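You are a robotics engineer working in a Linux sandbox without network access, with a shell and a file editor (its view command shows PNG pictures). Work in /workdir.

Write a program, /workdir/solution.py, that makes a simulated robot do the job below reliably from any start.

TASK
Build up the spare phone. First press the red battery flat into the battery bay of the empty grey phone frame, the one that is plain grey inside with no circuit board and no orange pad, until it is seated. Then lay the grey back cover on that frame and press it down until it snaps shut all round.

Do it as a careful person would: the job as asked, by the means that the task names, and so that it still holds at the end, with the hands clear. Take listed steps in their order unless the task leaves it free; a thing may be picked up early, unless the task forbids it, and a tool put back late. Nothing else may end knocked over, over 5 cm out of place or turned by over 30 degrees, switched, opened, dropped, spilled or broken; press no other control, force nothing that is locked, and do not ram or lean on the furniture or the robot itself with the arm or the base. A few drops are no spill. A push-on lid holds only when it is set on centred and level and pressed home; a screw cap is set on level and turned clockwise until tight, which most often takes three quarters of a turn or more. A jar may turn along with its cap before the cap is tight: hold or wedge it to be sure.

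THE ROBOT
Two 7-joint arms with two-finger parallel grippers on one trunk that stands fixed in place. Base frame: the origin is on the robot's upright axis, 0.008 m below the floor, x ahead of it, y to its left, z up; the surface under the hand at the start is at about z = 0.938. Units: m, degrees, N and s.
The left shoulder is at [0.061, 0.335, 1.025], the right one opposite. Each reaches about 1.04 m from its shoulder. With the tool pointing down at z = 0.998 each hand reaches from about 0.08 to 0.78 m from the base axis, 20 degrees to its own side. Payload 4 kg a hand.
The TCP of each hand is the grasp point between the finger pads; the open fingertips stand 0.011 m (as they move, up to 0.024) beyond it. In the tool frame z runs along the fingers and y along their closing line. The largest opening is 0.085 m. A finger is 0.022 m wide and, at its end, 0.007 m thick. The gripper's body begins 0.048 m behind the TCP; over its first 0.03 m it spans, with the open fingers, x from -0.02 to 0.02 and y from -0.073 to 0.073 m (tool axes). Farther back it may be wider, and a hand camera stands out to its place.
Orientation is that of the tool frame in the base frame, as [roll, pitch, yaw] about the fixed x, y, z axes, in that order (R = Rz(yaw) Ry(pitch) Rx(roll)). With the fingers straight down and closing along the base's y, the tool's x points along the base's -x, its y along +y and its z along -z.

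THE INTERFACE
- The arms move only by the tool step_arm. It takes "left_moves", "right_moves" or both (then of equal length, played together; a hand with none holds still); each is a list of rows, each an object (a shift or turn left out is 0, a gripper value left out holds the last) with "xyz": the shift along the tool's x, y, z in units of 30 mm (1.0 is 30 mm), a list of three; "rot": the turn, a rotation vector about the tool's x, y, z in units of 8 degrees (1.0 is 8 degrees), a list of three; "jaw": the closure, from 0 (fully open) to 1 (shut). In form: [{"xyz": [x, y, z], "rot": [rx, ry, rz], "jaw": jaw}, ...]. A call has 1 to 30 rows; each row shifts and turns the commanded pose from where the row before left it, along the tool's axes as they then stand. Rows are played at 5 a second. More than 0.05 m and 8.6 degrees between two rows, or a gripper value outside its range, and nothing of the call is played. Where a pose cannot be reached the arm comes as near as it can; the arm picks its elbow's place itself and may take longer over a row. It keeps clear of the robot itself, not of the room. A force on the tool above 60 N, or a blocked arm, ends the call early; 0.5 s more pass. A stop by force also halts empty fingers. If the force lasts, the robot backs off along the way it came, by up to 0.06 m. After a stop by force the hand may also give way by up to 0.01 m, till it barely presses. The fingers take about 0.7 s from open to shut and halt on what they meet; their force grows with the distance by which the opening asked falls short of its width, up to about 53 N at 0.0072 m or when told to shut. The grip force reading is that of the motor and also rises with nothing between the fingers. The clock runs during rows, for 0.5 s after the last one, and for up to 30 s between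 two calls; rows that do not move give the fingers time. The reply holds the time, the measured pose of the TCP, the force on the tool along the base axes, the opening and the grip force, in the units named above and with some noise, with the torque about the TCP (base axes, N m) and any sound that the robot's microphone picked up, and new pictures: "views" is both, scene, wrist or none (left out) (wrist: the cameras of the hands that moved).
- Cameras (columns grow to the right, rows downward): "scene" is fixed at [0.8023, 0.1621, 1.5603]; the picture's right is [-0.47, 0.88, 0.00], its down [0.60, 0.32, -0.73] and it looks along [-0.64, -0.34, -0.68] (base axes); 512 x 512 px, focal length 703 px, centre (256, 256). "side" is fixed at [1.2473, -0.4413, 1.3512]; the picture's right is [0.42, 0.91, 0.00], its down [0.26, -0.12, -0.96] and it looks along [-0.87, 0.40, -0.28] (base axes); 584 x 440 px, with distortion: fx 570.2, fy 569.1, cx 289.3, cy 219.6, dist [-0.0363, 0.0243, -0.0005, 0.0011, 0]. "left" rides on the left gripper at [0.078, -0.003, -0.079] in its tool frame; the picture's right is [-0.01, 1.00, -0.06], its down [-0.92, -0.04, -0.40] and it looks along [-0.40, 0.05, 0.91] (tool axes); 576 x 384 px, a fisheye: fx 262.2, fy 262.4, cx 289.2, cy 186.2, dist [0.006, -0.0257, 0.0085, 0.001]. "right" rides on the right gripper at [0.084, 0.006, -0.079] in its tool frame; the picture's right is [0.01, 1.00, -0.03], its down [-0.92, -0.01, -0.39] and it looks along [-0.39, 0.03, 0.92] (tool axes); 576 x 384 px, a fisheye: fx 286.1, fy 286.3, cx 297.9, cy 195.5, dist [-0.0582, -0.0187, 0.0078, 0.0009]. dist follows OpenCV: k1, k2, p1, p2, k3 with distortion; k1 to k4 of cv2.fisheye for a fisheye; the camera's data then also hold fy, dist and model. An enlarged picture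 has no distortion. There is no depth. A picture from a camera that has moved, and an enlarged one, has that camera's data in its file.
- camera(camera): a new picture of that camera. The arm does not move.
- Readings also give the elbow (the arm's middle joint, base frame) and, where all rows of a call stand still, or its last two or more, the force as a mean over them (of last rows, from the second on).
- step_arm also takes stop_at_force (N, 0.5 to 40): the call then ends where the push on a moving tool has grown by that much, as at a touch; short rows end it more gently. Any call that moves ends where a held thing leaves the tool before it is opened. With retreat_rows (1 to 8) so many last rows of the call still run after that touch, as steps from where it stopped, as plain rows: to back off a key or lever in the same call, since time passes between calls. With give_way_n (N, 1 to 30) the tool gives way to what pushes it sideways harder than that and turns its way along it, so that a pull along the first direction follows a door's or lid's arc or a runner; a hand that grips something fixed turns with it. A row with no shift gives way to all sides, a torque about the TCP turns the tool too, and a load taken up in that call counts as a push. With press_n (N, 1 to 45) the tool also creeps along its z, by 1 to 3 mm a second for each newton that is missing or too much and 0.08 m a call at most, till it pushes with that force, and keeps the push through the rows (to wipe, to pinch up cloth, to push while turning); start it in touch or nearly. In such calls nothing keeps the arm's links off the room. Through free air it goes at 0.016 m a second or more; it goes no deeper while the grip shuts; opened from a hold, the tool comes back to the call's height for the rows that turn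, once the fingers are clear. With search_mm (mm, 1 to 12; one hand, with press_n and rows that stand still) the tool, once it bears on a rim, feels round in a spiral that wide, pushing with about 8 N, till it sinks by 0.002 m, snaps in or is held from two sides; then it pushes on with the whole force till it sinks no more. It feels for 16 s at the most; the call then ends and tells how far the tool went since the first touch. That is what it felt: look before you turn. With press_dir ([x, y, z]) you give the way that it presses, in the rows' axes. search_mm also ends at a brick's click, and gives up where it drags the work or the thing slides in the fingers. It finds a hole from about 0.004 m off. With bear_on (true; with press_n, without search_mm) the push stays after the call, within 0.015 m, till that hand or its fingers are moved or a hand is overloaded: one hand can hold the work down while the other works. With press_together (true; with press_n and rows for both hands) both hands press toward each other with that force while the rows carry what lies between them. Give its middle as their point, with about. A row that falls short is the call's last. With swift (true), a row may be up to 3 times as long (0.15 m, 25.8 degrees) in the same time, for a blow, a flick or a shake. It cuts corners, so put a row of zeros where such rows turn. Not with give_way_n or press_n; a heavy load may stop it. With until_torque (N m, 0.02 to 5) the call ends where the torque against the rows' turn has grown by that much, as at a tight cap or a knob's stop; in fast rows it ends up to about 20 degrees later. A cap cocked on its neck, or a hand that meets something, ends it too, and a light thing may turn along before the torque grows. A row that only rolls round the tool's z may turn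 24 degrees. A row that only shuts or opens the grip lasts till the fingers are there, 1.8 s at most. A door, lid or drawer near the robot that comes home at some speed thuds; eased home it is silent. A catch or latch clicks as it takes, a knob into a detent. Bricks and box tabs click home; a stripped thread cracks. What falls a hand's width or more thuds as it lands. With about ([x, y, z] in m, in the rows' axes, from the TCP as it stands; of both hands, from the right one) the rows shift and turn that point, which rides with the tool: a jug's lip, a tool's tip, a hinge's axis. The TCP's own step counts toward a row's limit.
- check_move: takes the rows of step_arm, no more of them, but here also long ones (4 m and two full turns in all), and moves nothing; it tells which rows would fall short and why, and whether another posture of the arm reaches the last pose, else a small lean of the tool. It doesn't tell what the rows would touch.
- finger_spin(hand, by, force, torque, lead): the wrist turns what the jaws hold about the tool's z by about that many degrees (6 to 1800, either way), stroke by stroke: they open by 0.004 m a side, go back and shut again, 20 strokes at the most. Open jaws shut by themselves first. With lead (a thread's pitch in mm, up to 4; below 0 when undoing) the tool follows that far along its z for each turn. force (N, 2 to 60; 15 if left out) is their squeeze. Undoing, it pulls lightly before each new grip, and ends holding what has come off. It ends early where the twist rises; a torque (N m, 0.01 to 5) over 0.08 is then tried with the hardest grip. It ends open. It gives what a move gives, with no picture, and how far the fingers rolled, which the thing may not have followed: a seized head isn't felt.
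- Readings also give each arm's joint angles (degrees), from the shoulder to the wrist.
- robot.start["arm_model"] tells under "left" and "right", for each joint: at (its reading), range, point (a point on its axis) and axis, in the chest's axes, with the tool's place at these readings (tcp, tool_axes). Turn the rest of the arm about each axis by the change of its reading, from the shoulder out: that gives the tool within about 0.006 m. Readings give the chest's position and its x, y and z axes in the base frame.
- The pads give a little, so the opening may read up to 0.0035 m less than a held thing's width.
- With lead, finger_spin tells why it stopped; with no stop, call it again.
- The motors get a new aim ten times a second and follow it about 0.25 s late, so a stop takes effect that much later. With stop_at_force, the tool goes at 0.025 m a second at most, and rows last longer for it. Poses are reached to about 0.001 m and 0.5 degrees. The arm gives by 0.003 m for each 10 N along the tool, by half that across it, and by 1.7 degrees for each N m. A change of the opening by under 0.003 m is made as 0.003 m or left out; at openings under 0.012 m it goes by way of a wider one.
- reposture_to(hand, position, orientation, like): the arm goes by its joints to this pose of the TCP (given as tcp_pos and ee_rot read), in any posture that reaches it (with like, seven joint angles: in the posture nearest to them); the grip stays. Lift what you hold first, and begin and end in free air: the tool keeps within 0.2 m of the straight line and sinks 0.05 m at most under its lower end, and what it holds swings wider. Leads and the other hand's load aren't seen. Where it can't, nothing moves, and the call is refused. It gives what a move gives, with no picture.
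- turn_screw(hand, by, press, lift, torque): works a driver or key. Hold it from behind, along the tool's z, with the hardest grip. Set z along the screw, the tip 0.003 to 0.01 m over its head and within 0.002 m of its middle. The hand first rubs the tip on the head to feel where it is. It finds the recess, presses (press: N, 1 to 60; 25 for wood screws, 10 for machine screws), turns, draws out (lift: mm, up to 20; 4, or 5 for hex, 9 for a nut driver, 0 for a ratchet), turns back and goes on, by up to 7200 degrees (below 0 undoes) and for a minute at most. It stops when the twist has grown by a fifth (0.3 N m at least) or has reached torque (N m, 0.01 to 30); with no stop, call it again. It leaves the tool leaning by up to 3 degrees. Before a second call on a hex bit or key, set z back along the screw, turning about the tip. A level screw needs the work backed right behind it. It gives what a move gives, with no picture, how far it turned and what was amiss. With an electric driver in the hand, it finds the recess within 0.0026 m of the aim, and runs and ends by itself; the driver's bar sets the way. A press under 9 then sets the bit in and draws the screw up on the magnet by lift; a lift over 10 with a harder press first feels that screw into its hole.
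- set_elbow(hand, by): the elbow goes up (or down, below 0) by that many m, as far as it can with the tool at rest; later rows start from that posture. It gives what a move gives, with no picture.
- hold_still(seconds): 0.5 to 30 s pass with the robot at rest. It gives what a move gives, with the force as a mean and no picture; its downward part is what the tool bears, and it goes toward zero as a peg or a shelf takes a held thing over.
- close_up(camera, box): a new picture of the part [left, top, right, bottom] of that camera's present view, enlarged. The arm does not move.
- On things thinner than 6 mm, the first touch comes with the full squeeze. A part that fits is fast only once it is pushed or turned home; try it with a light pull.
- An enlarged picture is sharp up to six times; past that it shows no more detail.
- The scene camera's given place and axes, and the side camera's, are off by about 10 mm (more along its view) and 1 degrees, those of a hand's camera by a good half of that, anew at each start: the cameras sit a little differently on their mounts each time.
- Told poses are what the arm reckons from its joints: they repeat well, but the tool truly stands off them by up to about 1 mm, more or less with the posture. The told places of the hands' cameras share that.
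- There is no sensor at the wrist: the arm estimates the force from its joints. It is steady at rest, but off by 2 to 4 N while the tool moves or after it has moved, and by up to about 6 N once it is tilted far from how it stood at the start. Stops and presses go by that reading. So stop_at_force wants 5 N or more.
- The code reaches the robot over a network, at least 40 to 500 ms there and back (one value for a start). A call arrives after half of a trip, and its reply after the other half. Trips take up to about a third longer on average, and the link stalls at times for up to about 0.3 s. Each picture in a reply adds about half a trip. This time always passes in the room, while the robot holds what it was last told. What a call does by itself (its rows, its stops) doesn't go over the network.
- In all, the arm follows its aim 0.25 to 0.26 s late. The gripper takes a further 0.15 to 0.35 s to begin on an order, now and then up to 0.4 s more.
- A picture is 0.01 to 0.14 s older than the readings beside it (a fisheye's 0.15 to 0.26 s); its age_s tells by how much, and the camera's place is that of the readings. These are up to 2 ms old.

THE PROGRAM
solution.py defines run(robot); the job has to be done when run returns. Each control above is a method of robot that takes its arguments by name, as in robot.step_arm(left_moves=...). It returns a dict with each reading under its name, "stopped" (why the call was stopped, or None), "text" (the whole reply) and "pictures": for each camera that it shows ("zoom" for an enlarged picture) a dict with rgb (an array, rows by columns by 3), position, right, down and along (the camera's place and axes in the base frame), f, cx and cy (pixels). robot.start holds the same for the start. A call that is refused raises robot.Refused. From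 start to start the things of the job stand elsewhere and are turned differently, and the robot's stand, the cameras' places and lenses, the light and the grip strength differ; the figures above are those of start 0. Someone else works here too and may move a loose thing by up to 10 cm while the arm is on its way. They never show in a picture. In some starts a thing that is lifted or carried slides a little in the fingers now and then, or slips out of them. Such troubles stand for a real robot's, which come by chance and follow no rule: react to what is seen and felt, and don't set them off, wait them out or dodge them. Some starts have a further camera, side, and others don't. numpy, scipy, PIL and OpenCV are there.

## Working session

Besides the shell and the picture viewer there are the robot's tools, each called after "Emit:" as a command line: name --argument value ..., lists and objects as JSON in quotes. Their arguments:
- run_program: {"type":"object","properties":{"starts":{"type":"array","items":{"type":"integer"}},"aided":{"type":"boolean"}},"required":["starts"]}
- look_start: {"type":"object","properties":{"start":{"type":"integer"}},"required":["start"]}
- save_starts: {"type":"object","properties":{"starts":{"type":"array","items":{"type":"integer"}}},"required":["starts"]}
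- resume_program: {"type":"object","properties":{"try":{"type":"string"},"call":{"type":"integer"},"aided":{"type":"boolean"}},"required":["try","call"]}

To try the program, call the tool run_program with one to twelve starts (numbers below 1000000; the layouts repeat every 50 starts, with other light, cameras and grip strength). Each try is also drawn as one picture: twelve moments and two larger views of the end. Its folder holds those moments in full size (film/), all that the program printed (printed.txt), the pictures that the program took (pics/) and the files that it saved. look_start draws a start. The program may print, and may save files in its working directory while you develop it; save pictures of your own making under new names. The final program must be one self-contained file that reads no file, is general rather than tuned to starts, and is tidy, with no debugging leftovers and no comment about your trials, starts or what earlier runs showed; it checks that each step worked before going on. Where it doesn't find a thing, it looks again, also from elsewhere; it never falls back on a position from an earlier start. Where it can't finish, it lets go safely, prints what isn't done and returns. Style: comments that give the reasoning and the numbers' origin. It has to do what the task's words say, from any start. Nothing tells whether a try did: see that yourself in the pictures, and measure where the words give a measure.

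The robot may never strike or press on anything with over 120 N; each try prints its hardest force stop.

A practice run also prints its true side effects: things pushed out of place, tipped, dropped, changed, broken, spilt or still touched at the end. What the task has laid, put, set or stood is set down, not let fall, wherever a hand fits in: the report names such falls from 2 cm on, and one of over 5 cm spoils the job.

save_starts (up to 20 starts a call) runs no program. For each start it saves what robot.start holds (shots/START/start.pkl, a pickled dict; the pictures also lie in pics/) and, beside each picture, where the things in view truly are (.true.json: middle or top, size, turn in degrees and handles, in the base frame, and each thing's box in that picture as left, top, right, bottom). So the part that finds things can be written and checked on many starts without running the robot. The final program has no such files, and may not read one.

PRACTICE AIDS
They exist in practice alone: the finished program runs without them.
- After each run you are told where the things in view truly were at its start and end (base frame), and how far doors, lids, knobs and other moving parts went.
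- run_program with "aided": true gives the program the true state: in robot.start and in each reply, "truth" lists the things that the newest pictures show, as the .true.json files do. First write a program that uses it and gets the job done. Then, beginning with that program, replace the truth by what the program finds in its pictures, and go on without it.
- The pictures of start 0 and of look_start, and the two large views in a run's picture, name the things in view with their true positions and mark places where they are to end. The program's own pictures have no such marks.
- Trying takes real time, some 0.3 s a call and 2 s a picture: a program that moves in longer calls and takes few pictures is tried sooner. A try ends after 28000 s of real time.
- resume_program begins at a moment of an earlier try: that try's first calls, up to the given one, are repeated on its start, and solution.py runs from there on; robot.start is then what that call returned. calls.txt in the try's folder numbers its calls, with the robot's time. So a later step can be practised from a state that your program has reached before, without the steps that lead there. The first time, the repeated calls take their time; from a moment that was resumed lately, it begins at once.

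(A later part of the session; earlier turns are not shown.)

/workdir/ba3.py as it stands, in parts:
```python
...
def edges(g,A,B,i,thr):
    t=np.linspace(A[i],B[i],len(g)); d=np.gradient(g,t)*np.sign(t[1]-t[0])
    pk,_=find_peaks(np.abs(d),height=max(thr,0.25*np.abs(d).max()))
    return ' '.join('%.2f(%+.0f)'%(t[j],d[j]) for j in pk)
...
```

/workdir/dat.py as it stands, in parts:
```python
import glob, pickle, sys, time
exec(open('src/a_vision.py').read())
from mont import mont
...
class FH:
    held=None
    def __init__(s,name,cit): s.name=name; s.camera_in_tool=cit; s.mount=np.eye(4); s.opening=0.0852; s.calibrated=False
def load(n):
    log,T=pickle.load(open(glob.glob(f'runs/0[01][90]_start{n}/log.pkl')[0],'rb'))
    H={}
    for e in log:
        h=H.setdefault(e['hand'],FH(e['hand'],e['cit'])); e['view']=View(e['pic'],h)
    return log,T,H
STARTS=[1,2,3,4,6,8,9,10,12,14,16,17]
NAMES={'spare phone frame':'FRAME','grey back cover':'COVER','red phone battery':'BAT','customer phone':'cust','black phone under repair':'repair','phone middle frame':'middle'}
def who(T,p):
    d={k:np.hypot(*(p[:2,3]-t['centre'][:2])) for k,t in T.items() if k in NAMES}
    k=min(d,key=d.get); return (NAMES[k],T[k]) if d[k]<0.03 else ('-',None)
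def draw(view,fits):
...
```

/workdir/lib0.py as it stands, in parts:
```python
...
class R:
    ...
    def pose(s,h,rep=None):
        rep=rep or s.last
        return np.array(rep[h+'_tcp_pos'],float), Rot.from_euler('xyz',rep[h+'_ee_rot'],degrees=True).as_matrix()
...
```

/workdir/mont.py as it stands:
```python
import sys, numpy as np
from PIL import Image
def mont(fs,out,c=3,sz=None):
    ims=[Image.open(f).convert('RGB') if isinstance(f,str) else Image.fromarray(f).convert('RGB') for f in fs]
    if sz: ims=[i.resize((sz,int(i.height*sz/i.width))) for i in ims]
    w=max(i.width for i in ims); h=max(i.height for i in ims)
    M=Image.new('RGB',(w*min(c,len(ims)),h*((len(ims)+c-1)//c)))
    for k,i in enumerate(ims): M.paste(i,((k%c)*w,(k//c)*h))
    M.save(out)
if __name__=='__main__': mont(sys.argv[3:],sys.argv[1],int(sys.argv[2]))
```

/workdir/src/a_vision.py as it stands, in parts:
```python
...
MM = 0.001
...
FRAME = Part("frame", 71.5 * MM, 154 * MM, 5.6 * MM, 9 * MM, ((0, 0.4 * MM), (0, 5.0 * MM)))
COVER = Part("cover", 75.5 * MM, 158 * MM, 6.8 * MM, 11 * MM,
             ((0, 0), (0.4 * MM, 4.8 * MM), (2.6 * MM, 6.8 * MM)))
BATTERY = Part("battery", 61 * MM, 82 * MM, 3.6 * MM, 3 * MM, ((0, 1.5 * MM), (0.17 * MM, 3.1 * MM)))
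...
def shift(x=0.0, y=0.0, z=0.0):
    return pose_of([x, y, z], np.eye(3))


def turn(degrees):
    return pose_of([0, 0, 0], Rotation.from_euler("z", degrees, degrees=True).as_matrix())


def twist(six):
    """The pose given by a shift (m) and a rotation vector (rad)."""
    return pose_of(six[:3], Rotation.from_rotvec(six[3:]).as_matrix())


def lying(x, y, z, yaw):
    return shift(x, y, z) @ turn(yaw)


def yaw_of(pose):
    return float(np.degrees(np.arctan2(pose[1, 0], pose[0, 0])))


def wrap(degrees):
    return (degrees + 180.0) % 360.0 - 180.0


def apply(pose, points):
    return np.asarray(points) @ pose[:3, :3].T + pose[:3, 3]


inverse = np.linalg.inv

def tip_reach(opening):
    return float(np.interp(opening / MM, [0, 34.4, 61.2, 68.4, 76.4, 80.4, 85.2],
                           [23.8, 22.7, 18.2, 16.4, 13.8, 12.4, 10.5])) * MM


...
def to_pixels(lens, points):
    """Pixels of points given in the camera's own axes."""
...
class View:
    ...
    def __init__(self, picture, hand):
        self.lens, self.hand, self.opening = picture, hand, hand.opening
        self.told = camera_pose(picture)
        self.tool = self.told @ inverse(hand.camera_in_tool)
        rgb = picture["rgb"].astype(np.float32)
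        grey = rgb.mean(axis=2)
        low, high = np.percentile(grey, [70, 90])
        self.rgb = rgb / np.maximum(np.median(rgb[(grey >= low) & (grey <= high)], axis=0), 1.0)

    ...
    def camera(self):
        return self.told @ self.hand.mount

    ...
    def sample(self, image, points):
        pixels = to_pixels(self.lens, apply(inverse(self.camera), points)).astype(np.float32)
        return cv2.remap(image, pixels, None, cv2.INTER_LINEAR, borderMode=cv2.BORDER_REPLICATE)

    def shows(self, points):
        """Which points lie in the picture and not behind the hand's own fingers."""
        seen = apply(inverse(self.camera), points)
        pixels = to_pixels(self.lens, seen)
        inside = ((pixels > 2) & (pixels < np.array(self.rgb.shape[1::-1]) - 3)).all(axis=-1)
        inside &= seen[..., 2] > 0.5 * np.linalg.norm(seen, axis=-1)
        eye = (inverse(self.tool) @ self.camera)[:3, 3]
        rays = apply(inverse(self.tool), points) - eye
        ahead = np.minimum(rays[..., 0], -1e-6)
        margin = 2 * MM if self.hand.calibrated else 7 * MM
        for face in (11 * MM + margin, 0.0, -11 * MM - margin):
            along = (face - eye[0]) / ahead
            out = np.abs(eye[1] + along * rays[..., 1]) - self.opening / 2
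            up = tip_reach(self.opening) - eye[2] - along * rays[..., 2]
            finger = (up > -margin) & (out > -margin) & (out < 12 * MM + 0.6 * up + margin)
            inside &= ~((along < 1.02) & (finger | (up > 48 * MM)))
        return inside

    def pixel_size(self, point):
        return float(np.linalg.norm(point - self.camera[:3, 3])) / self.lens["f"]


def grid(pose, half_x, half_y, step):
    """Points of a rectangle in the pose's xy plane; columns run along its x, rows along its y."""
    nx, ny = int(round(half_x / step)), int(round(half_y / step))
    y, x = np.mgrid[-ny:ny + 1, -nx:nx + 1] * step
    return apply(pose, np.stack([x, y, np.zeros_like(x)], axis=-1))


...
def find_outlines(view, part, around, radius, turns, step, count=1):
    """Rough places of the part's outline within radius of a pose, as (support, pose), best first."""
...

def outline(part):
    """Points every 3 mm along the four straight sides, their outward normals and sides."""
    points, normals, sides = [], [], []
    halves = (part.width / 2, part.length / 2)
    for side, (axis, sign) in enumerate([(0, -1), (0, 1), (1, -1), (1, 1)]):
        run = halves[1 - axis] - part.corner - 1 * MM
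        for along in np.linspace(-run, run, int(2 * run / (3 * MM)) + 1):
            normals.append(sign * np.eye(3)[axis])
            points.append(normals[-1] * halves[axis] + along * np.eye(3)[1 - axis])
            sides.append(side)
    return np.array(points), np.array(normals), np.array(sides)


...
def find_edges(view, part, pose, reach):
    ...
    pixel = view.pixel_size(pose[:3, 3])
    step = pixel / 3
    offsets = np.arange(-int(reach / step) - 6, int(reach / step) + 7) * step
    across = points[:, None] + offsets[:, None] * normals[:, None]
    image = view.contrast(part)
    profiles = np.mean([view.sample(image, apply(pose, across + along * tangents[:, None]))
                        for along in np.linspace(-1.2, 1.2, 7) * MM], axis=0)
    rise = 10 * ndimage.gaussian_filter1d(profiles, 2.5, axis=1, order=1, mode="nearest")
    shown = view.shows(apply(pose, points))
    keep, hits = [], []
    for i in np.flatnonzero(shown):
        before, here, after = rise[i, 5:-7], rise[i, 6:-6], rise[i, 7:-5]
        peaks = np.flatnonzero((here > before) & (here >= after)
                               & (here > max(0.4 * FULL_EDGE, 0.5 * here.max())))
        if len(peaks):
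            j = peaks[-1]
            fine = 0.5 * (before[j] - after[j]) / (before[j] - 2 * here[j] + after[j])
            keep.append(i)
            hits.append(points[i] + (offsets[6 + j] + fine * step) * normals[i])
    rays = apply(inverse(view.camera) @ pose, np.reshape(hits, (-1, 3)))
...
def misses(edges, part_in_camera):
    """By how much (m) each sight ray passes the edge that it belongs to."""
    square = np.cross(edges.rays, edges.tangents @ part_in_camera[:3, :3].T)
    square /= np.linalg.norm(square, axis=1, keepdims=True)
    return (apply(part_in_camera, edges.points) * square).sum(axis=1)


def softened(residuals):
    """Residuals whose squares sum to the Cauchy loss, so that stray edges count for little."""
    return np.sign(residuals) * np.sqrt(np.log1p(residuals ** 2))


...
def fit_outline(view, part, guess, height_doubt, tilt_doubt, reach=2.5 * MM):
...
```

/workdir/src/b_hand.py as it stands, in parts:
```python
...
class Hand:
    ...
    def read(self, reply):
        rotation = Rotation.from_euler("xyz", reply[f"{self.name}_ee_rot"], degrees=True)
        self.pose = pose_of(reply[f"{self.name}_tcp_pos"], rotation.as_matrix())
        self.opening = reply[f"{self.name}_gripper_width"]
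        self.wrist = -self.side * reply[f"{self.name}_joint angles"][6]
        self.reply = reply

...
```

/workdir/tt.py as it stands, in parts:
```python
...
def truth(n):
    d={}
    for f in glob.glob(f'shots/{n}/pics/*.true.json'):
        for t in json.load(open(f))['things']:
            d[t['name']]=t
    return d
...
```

```bash
cd /workdir && cat > t6.py <<'EOF'
from dat import *
log,T,H=load(14)
Z=[e for e in log if e['pic'].get('model')!='fisheye']
L={e['hand']:e['pic'] for e in log if e['tag']=='survey'}
for e in Z[9:]:
    l=L[e['hand']]; K=np.array([[l['f'],0,l['cx']],[0,l['fy'],l['cy']],[0,0,1]])
    part={'cand':COVER,'bcand':BATTERY,'cal':BATTERY if e['hand']=='left' else COVER}.get(e['tag'],FRAME)
    pts=grid(e['guess'],part.width/2+0.012,part.length/2+0.012,0.002).reshape(-1,3)
    px=to_pixels(l,apply(inverse(e['view'].camera),pts)); b=np.r_[np.clip(px.min(0),0,[576,384]),np.clip(px.max(0),0,[576,384])].astype(int)
    P=np.array([[x,y] for x in np.linspace(b[0],b[2],3) for y in np.linspace(b[1],b[3],3)])
    U=cv2.fisheye.undistortPoints(P[None],K,np.array(l['dist']))[0]
    z=e['pic']
    print(e['tag'],b,'mid',U[[1,3,5,7]].min(0),U[[1,3,5,7]].max(0),'corn',U[[0,2,6,8]].min(0),U[[0,2,6,8]].max(0),'zoom',np.array([-z['cx'],-z['cy']])/z['f'],(576-np.array([z['cx'],z['cy']]))/z['f'])
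print({k:v for k,v in Z[0]['pic'].items() if k!='rgb'})
EOF
python3 t6.py
```

```text
cand [350  20 486 103] mid [ 0.25 -0.78] [ 0.96 -0.36] corn [ 0.24 -0.91] [ 1.05 -0.34] zoom [ 0.24 -1.03] [ 1.05 -0.22]
cand [119 185 173 289] mid [-0.67 -0.04] [-0.42  0.38] corn [-0.7  -0.04] [-0.42  0.4 ] zoom [-0.77 -0.04] [-0.34  0.4 ]
bcand [456  71 523 164] mid [ 0.71 -0.59] [ 1.17 -0.13] corn [ 0.69 -0.65] [ 1.25 -0.12] zoom [ 0.69 -0.66] [ 1.24 -0.11]
cal [183  50 372 239] mid [-0.42 -0.61] [0.33 0.16] corn [-0.46 -0.64] [0.37 0.17] zoom [-0.46 -0.66] [0.37 0.18]
cal [159  70 405 285] mid [-0.52 -0.51] [0.47 0.35] corn [-0.57 -0.56] [0.51 0.38] zoom [-0.56 -0.63] [0.52 0.45]
cal [193  37 368 230] mid [-0.38 -0.67] [0.32 0.13] corn [-0.42 -0.71] [0.35 0.14] zoom [-0.46 -0.71] [0.39 0.14]
cal [179 103 399 269] mid [-0.43 -0.36] [0.44 0.28] corn [-0.45 -0.39] [0.46 0.3 ] zoom [-0.45 -0.5 ] [0.46 0.41]
side [ 26  23 237 328] mid [-1.49 -0.88] [-0.19  0.62] corn [-1.93 -1.27] [-0.21  0.87] zoom [-2.14 -2.14] [0.87 0.87]
over [157   8 387 329] mid [-0.53 -0.85] [0.39 0.55] corn [-0.66 -0.94] [0.48 0.6 ] zoom [-0.86 -0.94] [0.68 0.6 ]
cal [154  30 449 261] mid [-0.5  -0.66] [0.66 0.24] corn [-0.57 -0.76] [0.76 0.27] zoom [-0.57 -0.91] [0.76 0.42]
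cal [148   0 408 333] mid [-0.53 -0.82] [0.46 0.53] corn [-0.65 -0.92] [0.57 0.59] zoom [-0.79 -0.92] [0.71 0.58]
cal [151  57 449 227] mid [-0.52 -0.53] [0.66 0.11] corn [-0.56 -0.61] [0.73 0.13] zoom [-0.56 -0.88] [0.73 0.4 ]
cal [199   6 426 331] mid [-0.31 -0.79] [0.54 0.52] corn [-0.37 -0.88] [0.66 0.58] zoom [-0.59 -0.88] [0.88 0.58]
side [343  27 559 338] mid [ 0.21 -0.79] [1.48 0.64] corn [ 0.23 -1.15] [1.88 0.92] zoom [-0.91 -2.14] [2.15 0.91]
over [197   8 434 339] mid [-0.32 -0.78] [0.58 0.56] corn [-0.38 -0.88] [0.71 0.63] zoom [-0.59 -0.87] [0.91 0.63]
{'position': array([0.39, 0.13, 1.28]), 'right': array([0.06, 0.99, 0.08]), 'down': array([ 0.91, -0.08,  0.41]), 'along': array([ 0.42,  0.05, -0.91]), 'f': 577.2, 'cx': 717.2, 'cy': 711.5, 'age_s': 0.238}
```

```bash
cd /workdir && cat > t7.py <<'EOF'
from dat import *
def patch(v,pose,x,y,z,hx,hy,step=0.5):
    P=grid(pose@shift(x*MM,y*MM,z*MM),hx*MM,hy*MM,step*MM)
    r=v.sample(cv2.GaussianBlur(v.rgb,(0,0),0.8),P); r[~v.shows(P)]=np.nan; return r
import warnings; warnings.simplefilter('ignore')
def ff(v,pose):
    out=[]
    for p in (pose,pose@turn(180)):
        g=lambda *a: np.nanmedian(patch(v,p,*a).mean(2))
        out.append([g(0,24.5,4.5,25,0.5),g(0,30,2,25,1),g(0,19,2,25,1),g(0,-68,4.5,25,1),g(0,-58,2,25,1)])
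    c=patch(v,pose,0,0,2,30,70,1); sat=(c.max(2)-c.min(2))/(c.max(2)+0.15)
    return np.array(out).ravel(), np.nanpercentile(sat,[50,90,97])
def cf(v,pose):
    out=[]
    for p in (pose,pose@turn(180)):
        h=patch(v,p,-25,53.5,6.5,3,9).mean(2); s=patch(v,p,-10,53.5,6.8,4,10).mean(2); l=patch(v,p,0,-45,6.8,12,3).mean(2)
        out.append([*np.nanpercentile(h,[15,50,85]),np.nanmedian(s),np.nanmean(np.abs(np.diff(l,axis=1)))*10])
    c=patch(v,pose,0,0,6.8,28,35,1)
    return np.array(out).ravel(), np.nanpercentile(c.mean(2),[5,50,95]), np.nanmedian(c[...,2]/c[...,0]), np.nanpercentile(np.abs(np.diff(c.mean(2),axis=0)),99)
R={}
for n in STARTS:
    log,T,H=load(n)
    for e in log:
        v=e['view']
        if e['tag'] not in('cand','cal','side','over') or (e['tag']=='cal' and e['hand']=='left'): continue
        w,t=who(T,e['guess'])
        if t is None: continue
        part=COVER if w in('COVER','cust') else FRAME
        sc,p=find_outlines(v,part,e['guess'],0.015,np.arange(-4,4.1,1),0.0015)[0]
        f=fit_outline(v,part,p,0.015,0.3,0.004); p=f.pose
        if f.support<0.5: print('bad',n,e['tag'],w,round(sc,2),f.support); continue
        if abs(wrap(yaw_of(p)-t['yaw']))>90: p=p@turn(180)
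        R.setdefault((w,e['tag']),[]).append(np.hstack(cf(v,p) if part is COVER else ff(v,p)))
for k in sorted(R):
    print(k,len(R[k])); a=np.array(R[k]); print(a if k[0] in('cust','middle') else np.nanpercentile(a,[0,10,50,90,100],axis=0))
EOF
python3 t7.py
```

```text
bad 3 cand middle 0.51 0.3391304347826087
bad 4 side FRAME 0.55 0.0
bad 10 side FRAME 0.55 0.0
('COVER', 'cal') 48
[[0.12 0.24 0.28 0.18 0.21 0.26 0.27 0.27 0.26 0.01 0.13 0.19 0.23 1.08 0.01]
 [0.22 0.29 0.32 0.21 0.31 0.3  0.3  0.31 0.28 0.01 0.15 0.24 0.28 1.1  0.01]
 [0.32 0.39 0.42 0.25 0.63 0.4  0.42 0.44 0.44 0.03 0.21 0.28 0.43 1.16 0.02]
 [0.48 0.55 0.59 0.28 0.9  0.9  0.97 1.04 1.07 0.05 0.25 0.35 1.06 1.23 0.06]
 [0.53 0.58 0.62 0.32 0.96 1.24 1.26 1.27 1.31 0.1  0.28 0.42 1.17 1.33 0.07]]
('COVER', 'cand') 15
[[0.32 0.4  0.46 0.25 0.5  0.25 0.26 0.27 0.26 0.01 0.23 0.25 0.26 1.15 0.01]
 [0.4  0.49 0.54 0.27 0.64 0.27 0.27 0.28 0.27 0.01 0.26 0.27 0.27 1.16 0.01]
 [0.46 0.56 0.61 0.28 0.8  0.29 0.29 0.29 0.29 0.02 0.27 0.28 0.3  1.2  0.01]
 [0.53 0.61 0.65 0.31 1.02 0.31 0.32 0.33 0.32 0.03 0.3  0.31 0.33 1.24 0.02]
 [0.59 0.63 0.68 0.32 1.05 0.34 0.34 0.35 0.33 0.04 0.31 0.32 0.34 1.31 0.02]]
('FRAME', 'cand') 16
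[[0.31 0.49 0.49 0.29 0.43 0.45 0.45 0.49 0.5  0.51 0.01 0.02 0.06]
 [0.33 0.54 0.54 0.31 0.47 0.5  0.5  0.5  0.53 0.55 0.01 0.03 0.07]
 [0.43 0.67 0.63 0.41 0.62 0.65 0.65 0.62 0.66 0.72 0.02 0.03 0.08]
 [0.47 1.13 1.1  0.47 0.85 0.99 1.   0.92 1.14 1.11 0.03 0.08 0.1 ]
 [0.63 1.24 1.25 0.51 1.   1.18 1.15 1.07 1.21 1.2  0.07 0.09 0.11]]
('FRAME', 'over') 18
[[0.18 0.27 0.18 0.32 0.5  0.22 0.25 0.21 0.34 0.41 0.01 0.03 0.07]
 [0.25 0.38 0.34 0.35 0.54 0.25 0.29 0.22 0.38 0.48 0.01 0.04 0.07]
 [0.32 0.58 0.52 0.42 0.81 0.65 0.68 0.55 0.68 0.7  0.02 0.06 0.08]
 [0.45 0.85 0.89 0.48 1.03 0.87 0.91 0.84 1.1  1.02 0.02 0.08 0.11]
 [0.65 1.1  1.02 0.5  1.09 1.29 1.23 1.24 1.2  1.09 0.03 0.11 0.14]]
('FRAME', 'side') 17
[[0.28 0.18 0.18 0.27 0.45 0.42 0.42 0.42 0.58 0.53 0.01 0.02 0.04]
 [0.29 0.38 0.44 0.29 0.45 0.44 0.44 0.46 0.58 0.53 0.01 0.02 0.05]
 [0.41 0.67 0.71 0.37 0.63 0.78 0.75 0.71 0.73 0.65 0.02 0.05 0.07]
 [0.79 0.97 1.05 0.4  0.99 0.98 0.93 0.9  1.06 0.91 0.04 0.08 0.1 ]
 [0.85 1.09 1.19 0.4  1.15 1.38 1.15 1.38 1.16 1.15 0.07 0.09 0.11]]
('cust', 'cand') 8
[[0.57 0.71 0.77 0.67 0.38 0.48 0.5  0.52 0.57 0.03 0.54 0.66 0.89 1.03 0.01]
 [ nan  nan  nan  nan  nan 0.5  0.5  0.51  nan 0.05 0.42 0.47 0.5  1.05 0.02]
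 [ nan  nan  nan 0.63  nan 0.54 0.55 0.56  nan 0.03 0.48 0.54 0.59 1.04 0.01]
 [0.13 0.79 1.47  nan 0.31 0.48 0.49 0.51 0.55 0.05 0.54 0.67 1.18 1.14 0.02]
 [ nan  nan  nan  nan 0.24 0.65 0.7  0.75 1.01  nan 0.57 0.82 1.04 1.03 0.02]
 [0.16 0.29 0.47 0.36  nan 0.42 0.44 0.45 0.48 0.03 0.33 0.4  0.46 1.05 0.01]
 [ nan  nan  nan  nan 0.2  0.59 0.61 0.63 0.85  nan 0.64 0.93 1.16 1.04 0.01]
 [0.47 0.52 0.61 0.55 0.43 0.34 0.35 0.37 0.39 0.03 0.4  0.5  0.62 1.   0.01]]
('repair', 'cand') 16
[[0.27 0.31 0.15 0.26 0.16 0.33 0.29 0.29 0.36 0.33 0.06 0.17 0.31]
 [0.28 0.35 0.25 0.28 0.25 0.38 0.34 0.35 0.39 0.35 0.12 0.26 0.34]
 [0.32 0.4  0.67 0.31 0.35 0.46 0.45 0.4  0.42 0.4  0.18 0.35 0.4 ]
 [0.71 0.46 0.74 0.36 0.45 0.55 0.52 0.51 0.55 0.57 0.22 0.43 0.56]
 [0.77 0.77 0.82 0.38 1.17 0.82 0.88 0.65 0.79 1.14 0.23 0.46 0.68]]
```

```bash
cd /workdir && python3 - <<'EOF'
s=open('src/a_vision.py').read()
s=s.replace("""        self.lens, self.hand, self.opening = picture, hand, hand.opening
""","""        self.lens, self.hand, self.opening, self.load = picture, hand, hand.opening, hand.load
""")
s=s.replace("""(finger | (up > 48 * MM)))
        return inside
""","""(finger | (up > 48 * MM)))
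        if self.load:
            to_load = inverse(self.tool @ self.load.in_tool)
            eye, ends = (to_load @ self.camera)[:3, 3], apply(to_load, points)
            along = (eye[2] - self.load.part.height) / (eye[2] - ends[..., 2:])
            behind = covers(self.load.part, np.eye(4), eye + along * (ends - eye), 2 * MM)
            inside &= ~(behind & (ends[..., 2] < -5 * MM))
        return inside
""")
s=s.replace("""def tip_reach(opening):""","""def covers(part, pose, points, margin):
    \"\"\"Which points lie within the part's footprint, widened by the margin.\"\"\"
    x, y, _ = np.moveaxis(np.abs(apply(inverse(pose), points)), -1, 0)
    return (x < part.width / 2 + margin) & (y < part.length / 2 + margin)


def tip_reach(opening):""")
s=s.replace("""    shown = view.shows(apply(pose, points))
    keep""","""    shown = view.shows(apply(pose, points))
    if part is not BATTERY:
        shown &= view.sample(image, apply(pose, points + 4 * MM * normals)[None])[0] > 0.4
    keep""")
s=s.replace("""    def pixel_size(self, point):""","""    def patch(self, pose, half_x, half_y, step):
        \"\"\"The colours of a rectangle in the pose's plane, and where they could be seen.\"\"\"
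        points = grid(pose, half_x, half_y, step)
        blur = max(0.4 * step / self.pixel_size(pose[:3, 3]), 0.8)
        return self.sample(cv2.GaussianBlur(self.rgb, (0, 0), blur), points), self.shows(points)

    def pixel_size(self, point):""")
s+='''


def top_end_sign(view, part, pose):
    """How clearly the part shows the marks that it has if its top end is the pose's +y end."""
    if part is BATTERY:
        rgb, shown = view.patch(pose @ shift(0, 38 * MM, part.height), 25 * MM, 1 * MM, 1 * MM)
        yellow = (rgb[..., 1] - rgb[..., 2]) / (rgb[..., 1] + 0.15)
        return float((yellow * shown).sum() / (shown.sum() + 10)) / 0.1
    if part is COVER:
        rgb, shown = view.patch(pose @ shift(0, -45 * MM, part.height), 12 * MM, 3 * MM, 0.5 * MM)
        strokes = np.abs(np.diff(rgb.mean(axis=2), axis=1)) * shown[:, 1:]
        return float(strokes.mean()) / 0.012
    steps = []
    for y in (24.5 * MM, -63 * MM):
        rgb, shown = view.patch(pose @ shift(0, y, 4.5 * MM), 26 * MM, 4 * MM, 0.5 * MM)
        grey = rgb.mean(axis=2)
        steps.append(np.median(np.abs(grey[2:] - grey[:-2]) * shown[2:], axis=1).max())
    return float(np.sqrt(steps[0] * steps[1])) / 0.04


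def foreign_share(view, part, pose):
    """The share of a phone-sized outline that is not the plain grey of the spare parts."""
    rgb, shown = view.patch(pose @ shift(z=0.7 * part.height), 30 * MM, 70 * MM, 1 * MM)
    red, green, blue = np.moveaxis(rgb, -1, 0)
    orange = (green - blue) / (green + 0.15) > 0.15
    orange[80:] = False
    foreign = orange | ((green - red) / (green + 0.15) > 0.15) | ((blue - red) / (blue + 0.15) > 0.25)
    if part is COVER:
        foreign |= np.abs(np.gradient(rgb.mean(axis=2), axis=0)) > 0.03
        shown &= np.abs(np.arange(-70, 71)[:, None]) < 35
    return float((foreign & shown).sum() + 1) / (shown.sum() + 1)


def hole_brightness(view, pose):
    hole, shown = view.patch(pose @ shift(-25 * MM, 53.5 * MM, COVER.height), 3 * MM, 9 * MM, 0.5 * MM)
    back, _ = view.patch(pose @ shift(-14 * MM, 53.5 * MM, COVER.height), 2 * MM, 9 * MM, 0.5 * MM)
    return float(np.percentile(hole.mean(axis=2), 15) / np.median(back.mean(axis=2))) * shown.all()
'''
open('src/a_vision.py','w').write(s)
EOF
sed -i 's/    held=None/    load=None/' dat.py
cat > t8.py <<'EOF'
from dat import *
R={}
for n in STARTS:
    log,T,H=load(n)
    import tt; T0=dict(T); T0.update({k:v for k,v in tt.truth(n).items() if k in NAMES})
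    for e in log:
        v=e['view']
        if e['guess'] is None: continue
        for part in ((BATTERY,) if e['tag']=='bcand' or (e['tag']=='cal' and e['hand']=='left') else (FRAME,COVER)):
            sc,p=find_outlines(v,part,e['guess'],0.015,np.arange(-4,4.1,1),0.0015)[0]
            f=fit_outline(v,part,p,0.015,0.3,0.004); p=f.pose
            w,t=who(T0 if 'cand' in e['tag'] else T,p)
            if f.support<0.3 and w[:3].lower()!=part.name[:3]: continue
            a=[top_end_sign(v,part,q) for q in (p,p@turn(180))]
            if a[1]>a[0]: p=p@turn(180); a=a[::-1]
            ok=t is not None and abs(wrap(yaw_of(p)-t['yaw']))<90
            R.setdefault((part.name,w,'far' if 'cand' in e['tag'] else e['tag']),[]).append([sc,f.support,*a,ok,foreign_share(v,part,p),hole_brightness(v,p)])
for k in sorted(R):
    a=np.array(R[k]); print('%-28s'%str(k),'%3d'%len(a),*np.percentile(a,[0,50,100],axis=0))
EOF
python3 t8.py
```

```text
('battery', 'BAT', 'cal')     48 [ 0.42  0.    1.16 -1.53  0.    0.    0.  ] [ 0.77  1.    4.73 -0.14  1.    0.    0.  ] [0.92 1.   5.58 0.76 1.   0.07 1.02]
('battery', 'BAT', 'far')     19 [ 0.35  1.    4.79 -1.56  1.    0.    0.  ] [ 0.8   1.    5.65 -0.14  1.    0.    0.97] [0.93 1.   6.73 1.02 1.   0.   1.  ]
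('cover', '-', 'far')         23 [0.4  0.34 0.14 0.   0.   0.13 0.  ] [0.52 0.57 0.45 0.21 0.   0.2  0.98] [0.56 0.96 6.61 1.04 0.   0.73 1.02]
('cover', '-', 'side')         2 [0.64 0.89 0.26 0.   0.   0.08 0.  ] [0.67 0.95 0.31 0.   0.   0.14 0.  ] [0.7  1.   0.36 0.   0.   0.2  0.  ]
('cover', 'COVER', 'cal')     48 [0.56 0.77 1.78 0.08 1.   0.   0.  ] [0.81 1.   5.25 0.21 1.   0.   1.24] [0.98 1.   7.98 0.82 1.   0.07 2.09]
('cover', 'COVER', 'far')     17 [0.49 0.   0.08 0.08 0.   0.   0.89] [0.9  0.99 6.25 0.17 1.   0.   1.51] [0.98 1.   8.79 0.33 1.   0.03 2.1 ]
('cover', 'FRAME', 'far')     20 [0.6  0.63 0.18 0.11 0.   0.08 0.58] [0.8  0.81 0.33 0.23 1.   0.13 0.92] [0.96 1.   0.84 0.47 1.   0.21 1.13]
('cover', 'FRAME', 'over')    16 [0.53 0.6  0.65 0.12 0.   0.14 0.27] [0.69 0.88 0.98 0.44 1.   0.2  0.86] [0.93 1.   1.88 0.96 1.   0.38 0.99]
('cover', 'FRAME', 'side')    19 [0.43 0.55 0.14 0.   0.   0.09 0.  ] [0.67 0.95 0.29 0.   1.   0.13 0.  ] [0.74 1.   0.81 0.   1.   0.2  0.  ]
('cover', 'cust', 'far')       8 [0.57 0.57 0.07 0.   0.   0.   0.  ] [0.63 0.87 1.85 0.   1.   0.   0.  ] [0.74 0.93 3.55 0.23 1.   0.   0.87]
('cover', 'middle', 'far')     1 [0.59 0.58 2.58 2.08 1.   0.27 0.51] [0.59 0.58 2.58 2.08 1.   0.27 0.51] [0.59 0.58 2.58 2.08 1.   0.27 0.51]
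('cover', 'repair', 'far')    15 [0.57 0.6  0.66 0.   0.   0.42 0.  ] [0.82 0.81 3.06 0.25 0.   0.84 0.43] [0.98 1.   4.2  1.31 0.   0.88 0.97]
('frame', '-', 'far')         23 [0.42 0.36 0.   0.   0.   0.   0.  ] [0.55 0.59 0.96 0.12 0.   0.   0.98] [0.63 0.66 7.73 1.13 0.   0.45 2.5 ]
('frame', '-', 'over')         1 [0.37 0.37 0.95 0.15 0.   0.   0.75] [0.37 0.37 0.95 0.15 0.   0.   0.75] [0.37 0.37 0.95 0.15 0.   0.   0.75]
('frame', '-', 'side')         2 [0.73 0.98 0.   0.   0.   0.   0.  ] [0.74 0.98 0.09 0.   0.   0.   0.  ] [0.74 0.99 0.18 0.   0.   0.   0.  ]
('frame', 'COVER', 'cal')     36 [0.5  0.57 0.06 0.05 0.   0.   0.  ] [0.72 0.84 0.14 0.11 0.   0.   1.03] [0.96 0.96 0.27 0.23 1.   0.   1.6 ]
('frame', 'COVER', 'far')     15 [0.56 0.64 0.06 0.05 0.   0.   0.96] [0.85 0.71 0.09 0.09 0.   0.   1.  ] [0.98 0.98 0.21 0.17 1.   0.   1.33]
('frame', 'FRAME', 'far')     21 [0.58 0.78 2.69 0.1  1.   0.   0.37] [0.93 1.   4.86 0.22 1.   0.   0.86] [ 0.98  1.   11.56  0.41  1.    0.    1.05]
('frame', 'FRAME', 'over')    18 [0.49 0.   0.85 0.14 1.   0.   0.6 ] [0.79 1.   6.71 0.38 1.   0.   0.82] [0.97 1.   9.24 1.44 1.   0.   0.97]
('frame', 'FRAME', 'side')    19 [0.48 0.   0.   0.   0.   0.   0.  ] [0.66 0.99 0.18 0.   1.   0.   0.  ] [0.71 1.   6.04 0.   1.   0.   0.32]
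('frame', 'cust', 'far')       4 [0.54 0.54 0.   0.   0.   0.   0.  ] [0.59 0.67 0.07 0.   0.5  0.   0.  ] [0.6  0.84 0.14 0.09 1.   0.   0.  ]
('frame', 'middle', 'far')     1 [0.51 0.56 6.85 0.42 1.   0.04 0.97] [0.51 0.56 6.85 0.42 1.   0.04 0.97] [0.51 0.56 6.85 0.42 1.   0.04 0.97]
('frame', 'repair', 'far')    15 [0.57 0.77 0.   0.   0.   0.08 0.  ] [0.82 1.   4.86 2.83 1.   0.5  0.14] [ 0.97  1.   15.06  3.71  1.    0.61  0.54]
```

```bash
cd /workdir && cat > t9.py <<'EOF'
from dat import *
ims=[]
for n in STARTS:
    log,T,H=load(n)
    for e in log:
        v=e['view']
        if e['tag'] not in ('cal','side','over'): continue
        part=FRAME if e['tag']!='cal' else BATTERY if e['hand']=='left' else COVER
        sc,p=find_outlines(v,part,e['guess'],0.015,np.arange(-4,4.1,1),0.0015)[0]
        f=fit_outline(v,part,p,0.015,0.3,0.004)
        if f.support<0.88:
            print(n,e['tag'],e['hand'],round(sc,2),round(f.support,2),(inverse(e['guess'])@f.pose)[:3,3]*1e3); ims.append(cv2.resize(draw(v,[(part,f)]),(360,360),interpolation=cv2.INTER_AREA))
mont(ims[:12],'pics/m.png',4)
EOF
python3 t9.py
```

```text
1 side left 0.66 0.79 [ 0.01 -0.87  2.41]
1 cal right 0.77 0.86 [-1.97 -2.99 -2.07]
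1 over right 0.74 0.0 [ 1.72 -9.01 -2.75]
3 over left 0.37 0.37 [ 8.54  9.09 -6.53]
4 side right 0.55 0.0 [-6.38 -0.46  0.78]
6 over left 0.19 0.0 [-3. 15.  0.]
6 cal right 0.92 0.77 [4.14 3.44 1.42]
6 over right 0.96 0.86 [-3.14 -3.09  0.11]
8 side left 0.15 0.0 [ 0. 12.  0.]
8 over left 0.08 0.0 [ -3. -15.   0.]
10 cal right 0.62 0.83 [-3.16  0.26  8.26]
10 side right 0.55 0.0 [-3.29 -0.59  1.69]
12 cal right 0.73 0.79 [-2.97  2.43 -3.51]
14 cal right 0.74 0.79 [-1.58 -6.63  4.23]
17 cal left 0.47 0.0 [-3.94 -1.01 -4.58]
17 cal left 0.48 0.0 [ -0.77 -10.28   2.49]
17 cal left 0.42 0.0 [  2.21 -11.42  -1.81]
17 cal left 0.49 0.56 [-1.35 -1.18 -2.66]
17 side left 0.48 0.0 [-8.28 12.7   6.22]
17 over left 0.49 0.55 [-9.3  -6.43  0.53]
17 cal right 0.89 0.82 [-0.01 -2.61 -0.86]
```

View /workdir/pics/m.png

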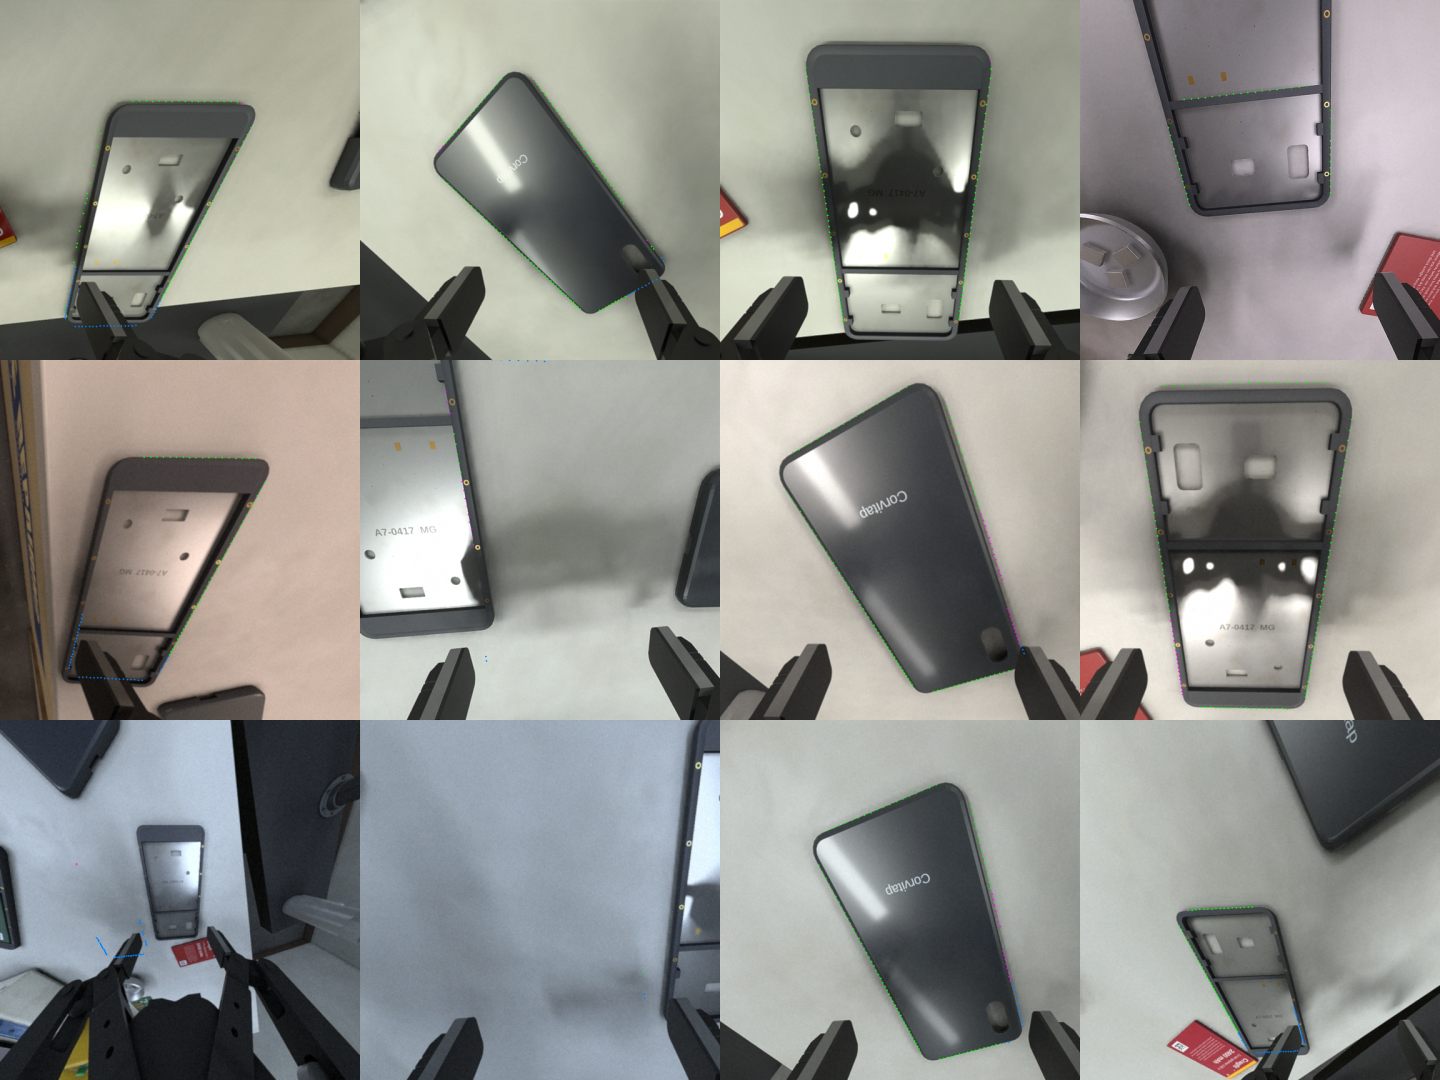

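```bash
cd /workdir && python3 - <<'EOF'
s=open('src/a_vision.py').read()
s=s.replace('''def outline(part):''','''def rough_places(view, part, around, radius, turns, step, height_doubt, count=1):
    """The same where the height is unsure: it is tried in steps that the outline's size can tell."""
    spacing = 2.5 * step * (view.camera[2, 3] - around[2, 3]) / part.length
    levels = int(round(height_doubt / spacing))
    found = [place for level in range(-levels, levels + 1) for place in
             find_outlines(view, part, around @ shift(z=level * spacing), radius, turns, step, count)]
    places = []
    for support, pose in sorted(found, key=lambda place: -place[0]):
        if support > 0.35 and all(distance(pose, other) > 20 * MM for other in places):
            places.append(pose)
    return places[:count]


def outline(part):''')
s=s.replace('''def apply(pose, points):''','''def distance(pose, other):
    return float(np.linalg.norm(pose[:2, 3] - other[:2, 3]))


def apply(pose, points):''')
s=s.replace('''        grey = rgb.mean(axis=2)
        steps.append(np.median(np.abs(grey[2:] - grey[:-2]) * shown[2:], axis=1).max())
    return float(np.sqrt(steps[0] * steps[1])) / 0.04
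''','''        grey = rgb.mean(axis=2)[:, shown.all(axis=0)]
        if grey.shape[1] > 30:
            steps.append(np.median(np.abs(grey[2:] - grey[:-2]), axis=1).max())
    return float(min(steps, default=0.0)) / 0.03
''')
s=s.replace("""    return float(np.percentile(hole.mean(axis=2), 15) / np.median(back.mean(axis=2))) * shown.all()
""","""    return float(np.percentile(hole.mean(axis=2), 15) / np.median(back.mean(axis=2))) * shown.all()


def recognise(view, part, guess, height_doubt, tilt_doubt):
    \"\"\"The part's fit near the guess, with its top end the right way round; None if it isn't there.\"\"\"
    rough = view and rough_places(view, part, guess, 18 * MM, np.arange(-9, 10, 1.5), 1.5 * MM,
                                  2 * height_doubt)
    if not rough:
        return None
    fit = fit_outline(view, part, rough[0], height_doubt, tilt_doubt)
    signs = [top_end_sign(view, part, fit.pose @ turn(angle)) for angle in (0, 180)]
    if signs[1] > signs[0]:
        fit = fit_outline(view, part, fit.pose @ turn(180), height_doubt, tilt_doubt)
    if fit.support < 0.7 or max(signs) < max(1.0, 1.5 * min(signs)):
        return None
    if part is not BATTERY and foreign_share(view, part, fit.pose) > (0.025 if part is FRAME else 0.1):
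        return None
    return fit


def solve_mount(fits, table):
    \"\"\"The camera's true place on its bracket, from fits of one part that lies still on the table.\"\"\"
    doubt = np.array([10 * MM] * 3 + [np.radians(1.0)] * 3)
    first = fits[0].pose

    def state(x):
        return twist(x[:6] * doubt), lying(*first[:2, 3] + x[6:8] * 10 * MM, table, yaw_of(first) + x[8])

    def all_misses(x):
        mount, pose = state(x)
        return [misses(fit.edges, inverse(fit.view.told @ mount) @ pose) * fit.edges.weights
                for fit in fits]

    x = np.zeros(9)
    for scale in (5 * MM, 0.25 * MM):
        x = least_squares(lambda x: np.append(softened(np.concatenate(all_misses(x)) / scale), x[:6]),
                          x, method="lm").x
    return *state(x), max(np.median(np.abs(miss)) for miss in all_misses(x))
""")
open('src/a_vision.py','w').write(s)
EOF
cat > t9.py <<'EOF'
from dat import *
ims=[];M={}
for n in STARTS:
    log,T,H=load(n)
    for h,part in (('left',BATTERY),('right',COVER)):
        E=[e for e in log if e['hand']==h]
        t0=time.time()
        fits=[recognise(e['view'],part,e['guess'],0.01,1.0) for e in E if e['tag']=='cal']
        s='%2d %-5s %s'%(n,h,[f and round(f.support,2) for f in fits])
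        g=[e for e in E if e['tag']=='cal'][0]['guess']
        m,p,r=solve_mount([f for f in fits if f],g[2,3]); H[h].mount=m; H[h].calibrated=True; M[n,h]=m
        s+=' m %s %s res %.2f d %s %.1fs'%(np.round(m[:3,3]*1e3,1),np.degrees(Rotation.from_matrix(m[:3,:3]).as_rotvec()),r*1e3,np.round((p-g)[:2,3]*1e3,1),time.time()-t0)
        for e in E:
            if e['tag'] in('side','over'):
                f=recognise(e['view'],FRAME,e['guess'],0.001,0.2)
                if f: d=inverse(e['guess'])@f.pose; s+=' | %.2f %s %.2f'%(f.support,np.round(d[:3,3]*1e3,2),yaw_of(d))
                else:
                    s+=' | None'; ims.append(cv2.resize(draw(e['view'],[(FRAME,fit_outline(e['view'],FRAME,e['guess'],0.001,0.2))]),(360,360),interpolation=cv2.INTER_AREA))
        print(s.replace('np.float64',''))
mont(ims[:12],'pics/m.png',4); pickle.dump(M,open('mounts.pkl','wb'))
EOF
python3 t9.py
```

```text
 1 left  [(1.0), (1.0), (1.0), (1.0)] m [-1.6 -0.3 -2.7] [-0.58 -0.95 -0.06] res 0.05 d [ 0.2 -0.6] 0.5s | 0.88 [ 3.73 -0.69  3.47] 0.12 | 1.00 [-0.64 -1.65  0.22] -0.17
 1 right [(1.0), (0.95), (1.0), (1.0)] m [ 2.   3.1 -1. ] [-0.45 -0.46 -0.01] res 0.07 d [-0.1  0.3] 0.9s | 0.71 [-3.18 -0.5   4.08] 0.09 | 0.99 [ 0.77 -0.94 -0.04] -0.07
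 2 left  [(1.0), (1.0), (1.0), (1.0)] m [ 4.8  4.8 -0.8] [ 0.31 -1.14  0.09] res 0.05 d [-0.4 -0.5] 0.5s | 1.00 [-0.02  0.54  0.44] -0.08 | 1.00 [-0.04  0.4   0.21] -0.15
 2 right [(1.0), (0.95), (1.0), (1.0)] m [ 7.1  2.5 -0.9] [ 0.82 -0.3  -0.09] res 0.22 d [-0.2  0.3] 0.9s | 0.90 [-4.38  0.69  3.8 ] 0.24 | 1.00 [-0.21  0.25 -0.39] 0.21
 3 left  [(1.0), (1.0), (1.0), (1.0)] m [-0.   2.  -6.7] [-0.36 -0.48  0.41] res 0.11 d [-0.4 -0.4] 0.5s | 0.96 [-7.61  0.32  7.2 ] -0.67 | None
 3 right [(1.0), (0.94), (1.0), (1.0)] m [5.4 3.8 1.6] [ 0.4  -0.85  0.89] res 0.08 d [-0.  -0.4] 0.9s
 4 left  [(1.0), (1.0), (1.0), (1.0)] m [-1.2 -3.9 -0.3] [-0.7 -0.6  0.2] res 0.07 d [-0.4  0.1] 0.5s | 0.72 [5.03 1.96 4.65] -1.05 | 1.00 [0.48 0.73 0.4 ] -0.87
 4 right [(1.0), (0.98), (1.0), (1.0)] m [-0.9 -2.5  6.3] [ 0.08  0.03 -0.14] res 0.23 d [-1.7  0.5] 1.0s | 1.00 [ 1.06  0.6  -0.33] 0.73 | 1.00 [ 1.22  0.78 -0.02] 0.67
 6 left  [(1.0), (1.0), (1.0), (1.0)] m [ 2.3 -0.7 -8.3] [ 0.02 -0.29  0.8 ] res 0.06 d [ 0.4 -0.9] 0.4s | 0.98 [0.24 1.13 0.56] -0.18 | None
 6 right [(1.0), (0.79), (1.0), (1.0)] m [ 1.7 -3.8 -2.7] [-0.03  0.52 -0.32] res 0.11 d [-0.5  0.2] 0.9s | 0.96 [ 2.51 -0.44  2.03] 1.11 | 0.83 [-0.26  1.51  0.62] 0.98
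 8 left  [(1.0), (1.0), (1.0), (1.0)] m [-2.8 -4.8  0.3] [ 0.13 -0.16 -0.62] res 0.05 d [-0.1 -0.3] 0.5s | None | None
 8 right [(1.0), (1.0), (1.0), (1.0)] m [-5.9  3.  -6. ] [-0.03  0.35  0.52] res 0.06 d [-0.3 -0.1] 0.9s | 1.00 [0.16 0.01 0.08] 0.12 | 1.00 [-0.17  0.61  0.27] 0.17
 9 left  [(1.0), (1.0), (1.0), (1.0)] m [-2.9  1.   6.6] [ 0.23  0.65 -0.74] res 0.09 d [ 0.4 -1. ] 0.5s | 0.93 [ 7.95 -1.83  5.9 ] 1.07 | 0.99 [0.26 0.9  0.55] 1.08
 9 right [(1.0), (0.91), (1.0), (1.0)] m [-0.6 -1.2 -5.3] [-0.56 -0.17  0.14] res 0.12 d [ 0.2 -0. ] 1.0s | 1.00 [-0.17 -0.4  -0.26] -0.18 | 1.00 [ 0.1  -0.28  0.1 ] -0.17
10 left  [(1.0), (1.0), (1.0), (1.0)] m [ 1.6 -3.4 -4.5] [-0.57 -0.52  0.35] res 0.05 d [-0.2 -0. ] 0.5s | 0.71 [3.1  1.83 2.87] -0.48 | 1.00 [0.58 0.45 0.22] -0.32
10 right [(1.0), (0.85), (1.0), (1.0)] m [-2.2 -1.3  6.3] [ 0.6  -0.52  0.89] res 0.12 d [-0.2  1.1] 1.0s | 1.00 [-0.18 -0.14  0.36] -0.45
12 left  [(1.0), (1.0), (1.0), (1.0)] m [-2.1 -0.5 -2.8] [-0.18 -0.57  0.45] res 0.07 d [-0.2 -0.9] 0.5s | 1.00 [-0.12 -0.73  0.14] -0.01 | 0.94 [ 0.01 -0.29  0.24] 0.02
12 right [(1.0), (0.79), (1.0), (0.99)] m [-0.9  2.4 -4.6] [ 0.25 -0.49  0.35] res 0.10 d [ 0.4 -0.9] 1.0s
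14 left  [(1.0), (1.0), (1.0), (1.0)] m [-3.8  1.8  1.2] [-0.03 -0.24  0.98] res 0.05 d [-0.9  0.3] 0.5s | 0.90 [6.01 0.05 5.97] -0.90 | 1.00 [ 0.25 -0.02  0.21] -0.95
14 right [(1.0), (0.82), (1.0), (1.0)] m [1.1 5.  5.7] [-0.4  -0.16 -0.58] res 0.27 d [-0.8  0. ] 1.0s | 0.82 [ 5.16 -0.21  3.71] 0.32 | 1.00 [ 0.65 -0.09  0.03] 0.44
16 left  [(1.0), (1.0), (1.0), (1.0)] m [ 0.2 -3.  -6.2] [-0.05  0.46 -0.06] res 0.11 d [0.2 0.3] 0.4s | 0.91 [ 6.78 -0.99  5.83] 0.27 | 1.00 [-0.    0.21  0.44] 0.54
16 right [(1.0), (0.98), (1.0), (1.0)] m [ 3.9 -8.6  1. ] [-0.12 -0.36  0.51] res 0.17 d [-0.2  0.7] 0.9s | 0.97 [6.94 1.55 5.92] -1.12 | 1.00 [ 0.45 -0.47  0.09] -1.07
17 left  [(1.0), (1.0), (1.0), (1.0)] m [ 4.5  1.8 17.1] [-0.42 -0.04 -0.29] res 0.05 d [-0.2 -0.3] 0.5s | None | 1.00 [0.39 0.19 0.17] 0.57
17 right [(1.0), (0.83), (1.0), (1.0)] m [-0.7  2.8 -0.6] [-0.01  0.43 -0.38] res 0.15 d [-0.3  0.7] 0.9s | 1.00 [ 0.61 -0.19  0.13] 0.14 | 1.00 [ 0.51  0.25 -0.08] 0.13
```

```bash
cd /workdir && sed -i 's/    levels = int(round(height_doubt \/ spacing))/    levels = int(height_doubt \/ spacing)/' src/a_vision.py && sed -i "s/e\['guess'\],0.001,0.2/e['guess'],0.0005,0.15/g" t9.py && python3 t9.py | sed 's/\[(.*[0-9]s//'
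```

```text
 1 left   | 0.99 [-0.27 -1.06 -0.27] 0.03 | 1.00 [-0.64 -1.65  0.21] -0.17
 1 right  | 0.77 [-1.13 -1.48 -0.88] 0.06 | 0.99 [ 0.77 -0.94 -0.04] -0.07
 2 left   | 1.00 [-0.17  0.51  0.22] -0.07 | 1.00 [-0.04  0.4   0.21] -0.15
 2 right  | 0.96 [-2.77  0.06 -0.18] 0.24 | 1.00 [-0.21  0.25 -0.39] 0.21
 3 left   | 0.92 [-5.4  -0.37  2.15] -0.66 | None
 3 right 
 4 left   | 1.00 [0.56 2.38 0.71] -0.98 | 1.00 [0.47 0.72 0.4 ] -0.88
 4 right  | 1.00 [ 1.02  0.59 -0.41] 0.72 | 1.00 [ 1.23  0.78 -0.02] 0.67
 6 left   | 0.99 [0.45 1.15 0.25] -0.07 | None
 6 right  | 0.97 [ 2.17 -0.38  1.59] 1.13 | 0.86 [-0.15  1.56  0.12] 1.11
 8 left   | None | None
 8 right  | 1.00 [ 0.25  0.04 -0.06] 0.10 | 1.00 [-0.18  0.61  0.26] 0.17
 9 left   | None | 0.99 [0.27 0.9  0.54] 1.08
 9 right  | 1.00 [-0.27 -0.43 -0.43] -0.19 | 1.00 [ 0.1  -0.28  0.11] -0.17
10 left   | 0.99 [0.07 2.31 0.14] -0.48 | 1.00 [0.58 0.44 0.23] -0.32
10 right  | 1.00 [-0.36 -0.09  0.12] -0.45
12 left   | 1.00 [ 0.03 -0.76 -0.07] -0.00 | 0.94 [ 0.01 -0.3   0.23] 0.01
12 right 
14 left   | 1.00 [-0.09  1.3   0.16] -0.92 | 1.00 [ 0.25 -0.02  0.21] -0.95
14 right  | 1.00 [ 0.64 -1.11 -0.22] 0.40 | 1.00 [ 0.65 -0.08  0.05] 0.44
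16 left   | 0.91 [ 4.59 -0.74  0.49] 0.25 | 1.00 [0.01 0.2  0.43] 0.53
16 right  | 1.00 [ 0.26  0.9  -0.04] -1.24 | 1.00 [ 0.45 -0.47  0.09] -1.07
17 left   | 1.00 [-0.06 -0.98  0.28] 0.53 | 1.00 [0.39 0.17 0.18] 0.56
17 right  | 1.00 [ 0.57 -0.21  0.07] 0.11 | 1.00 [ 0.5   0.24 -0.08] 0.13
```

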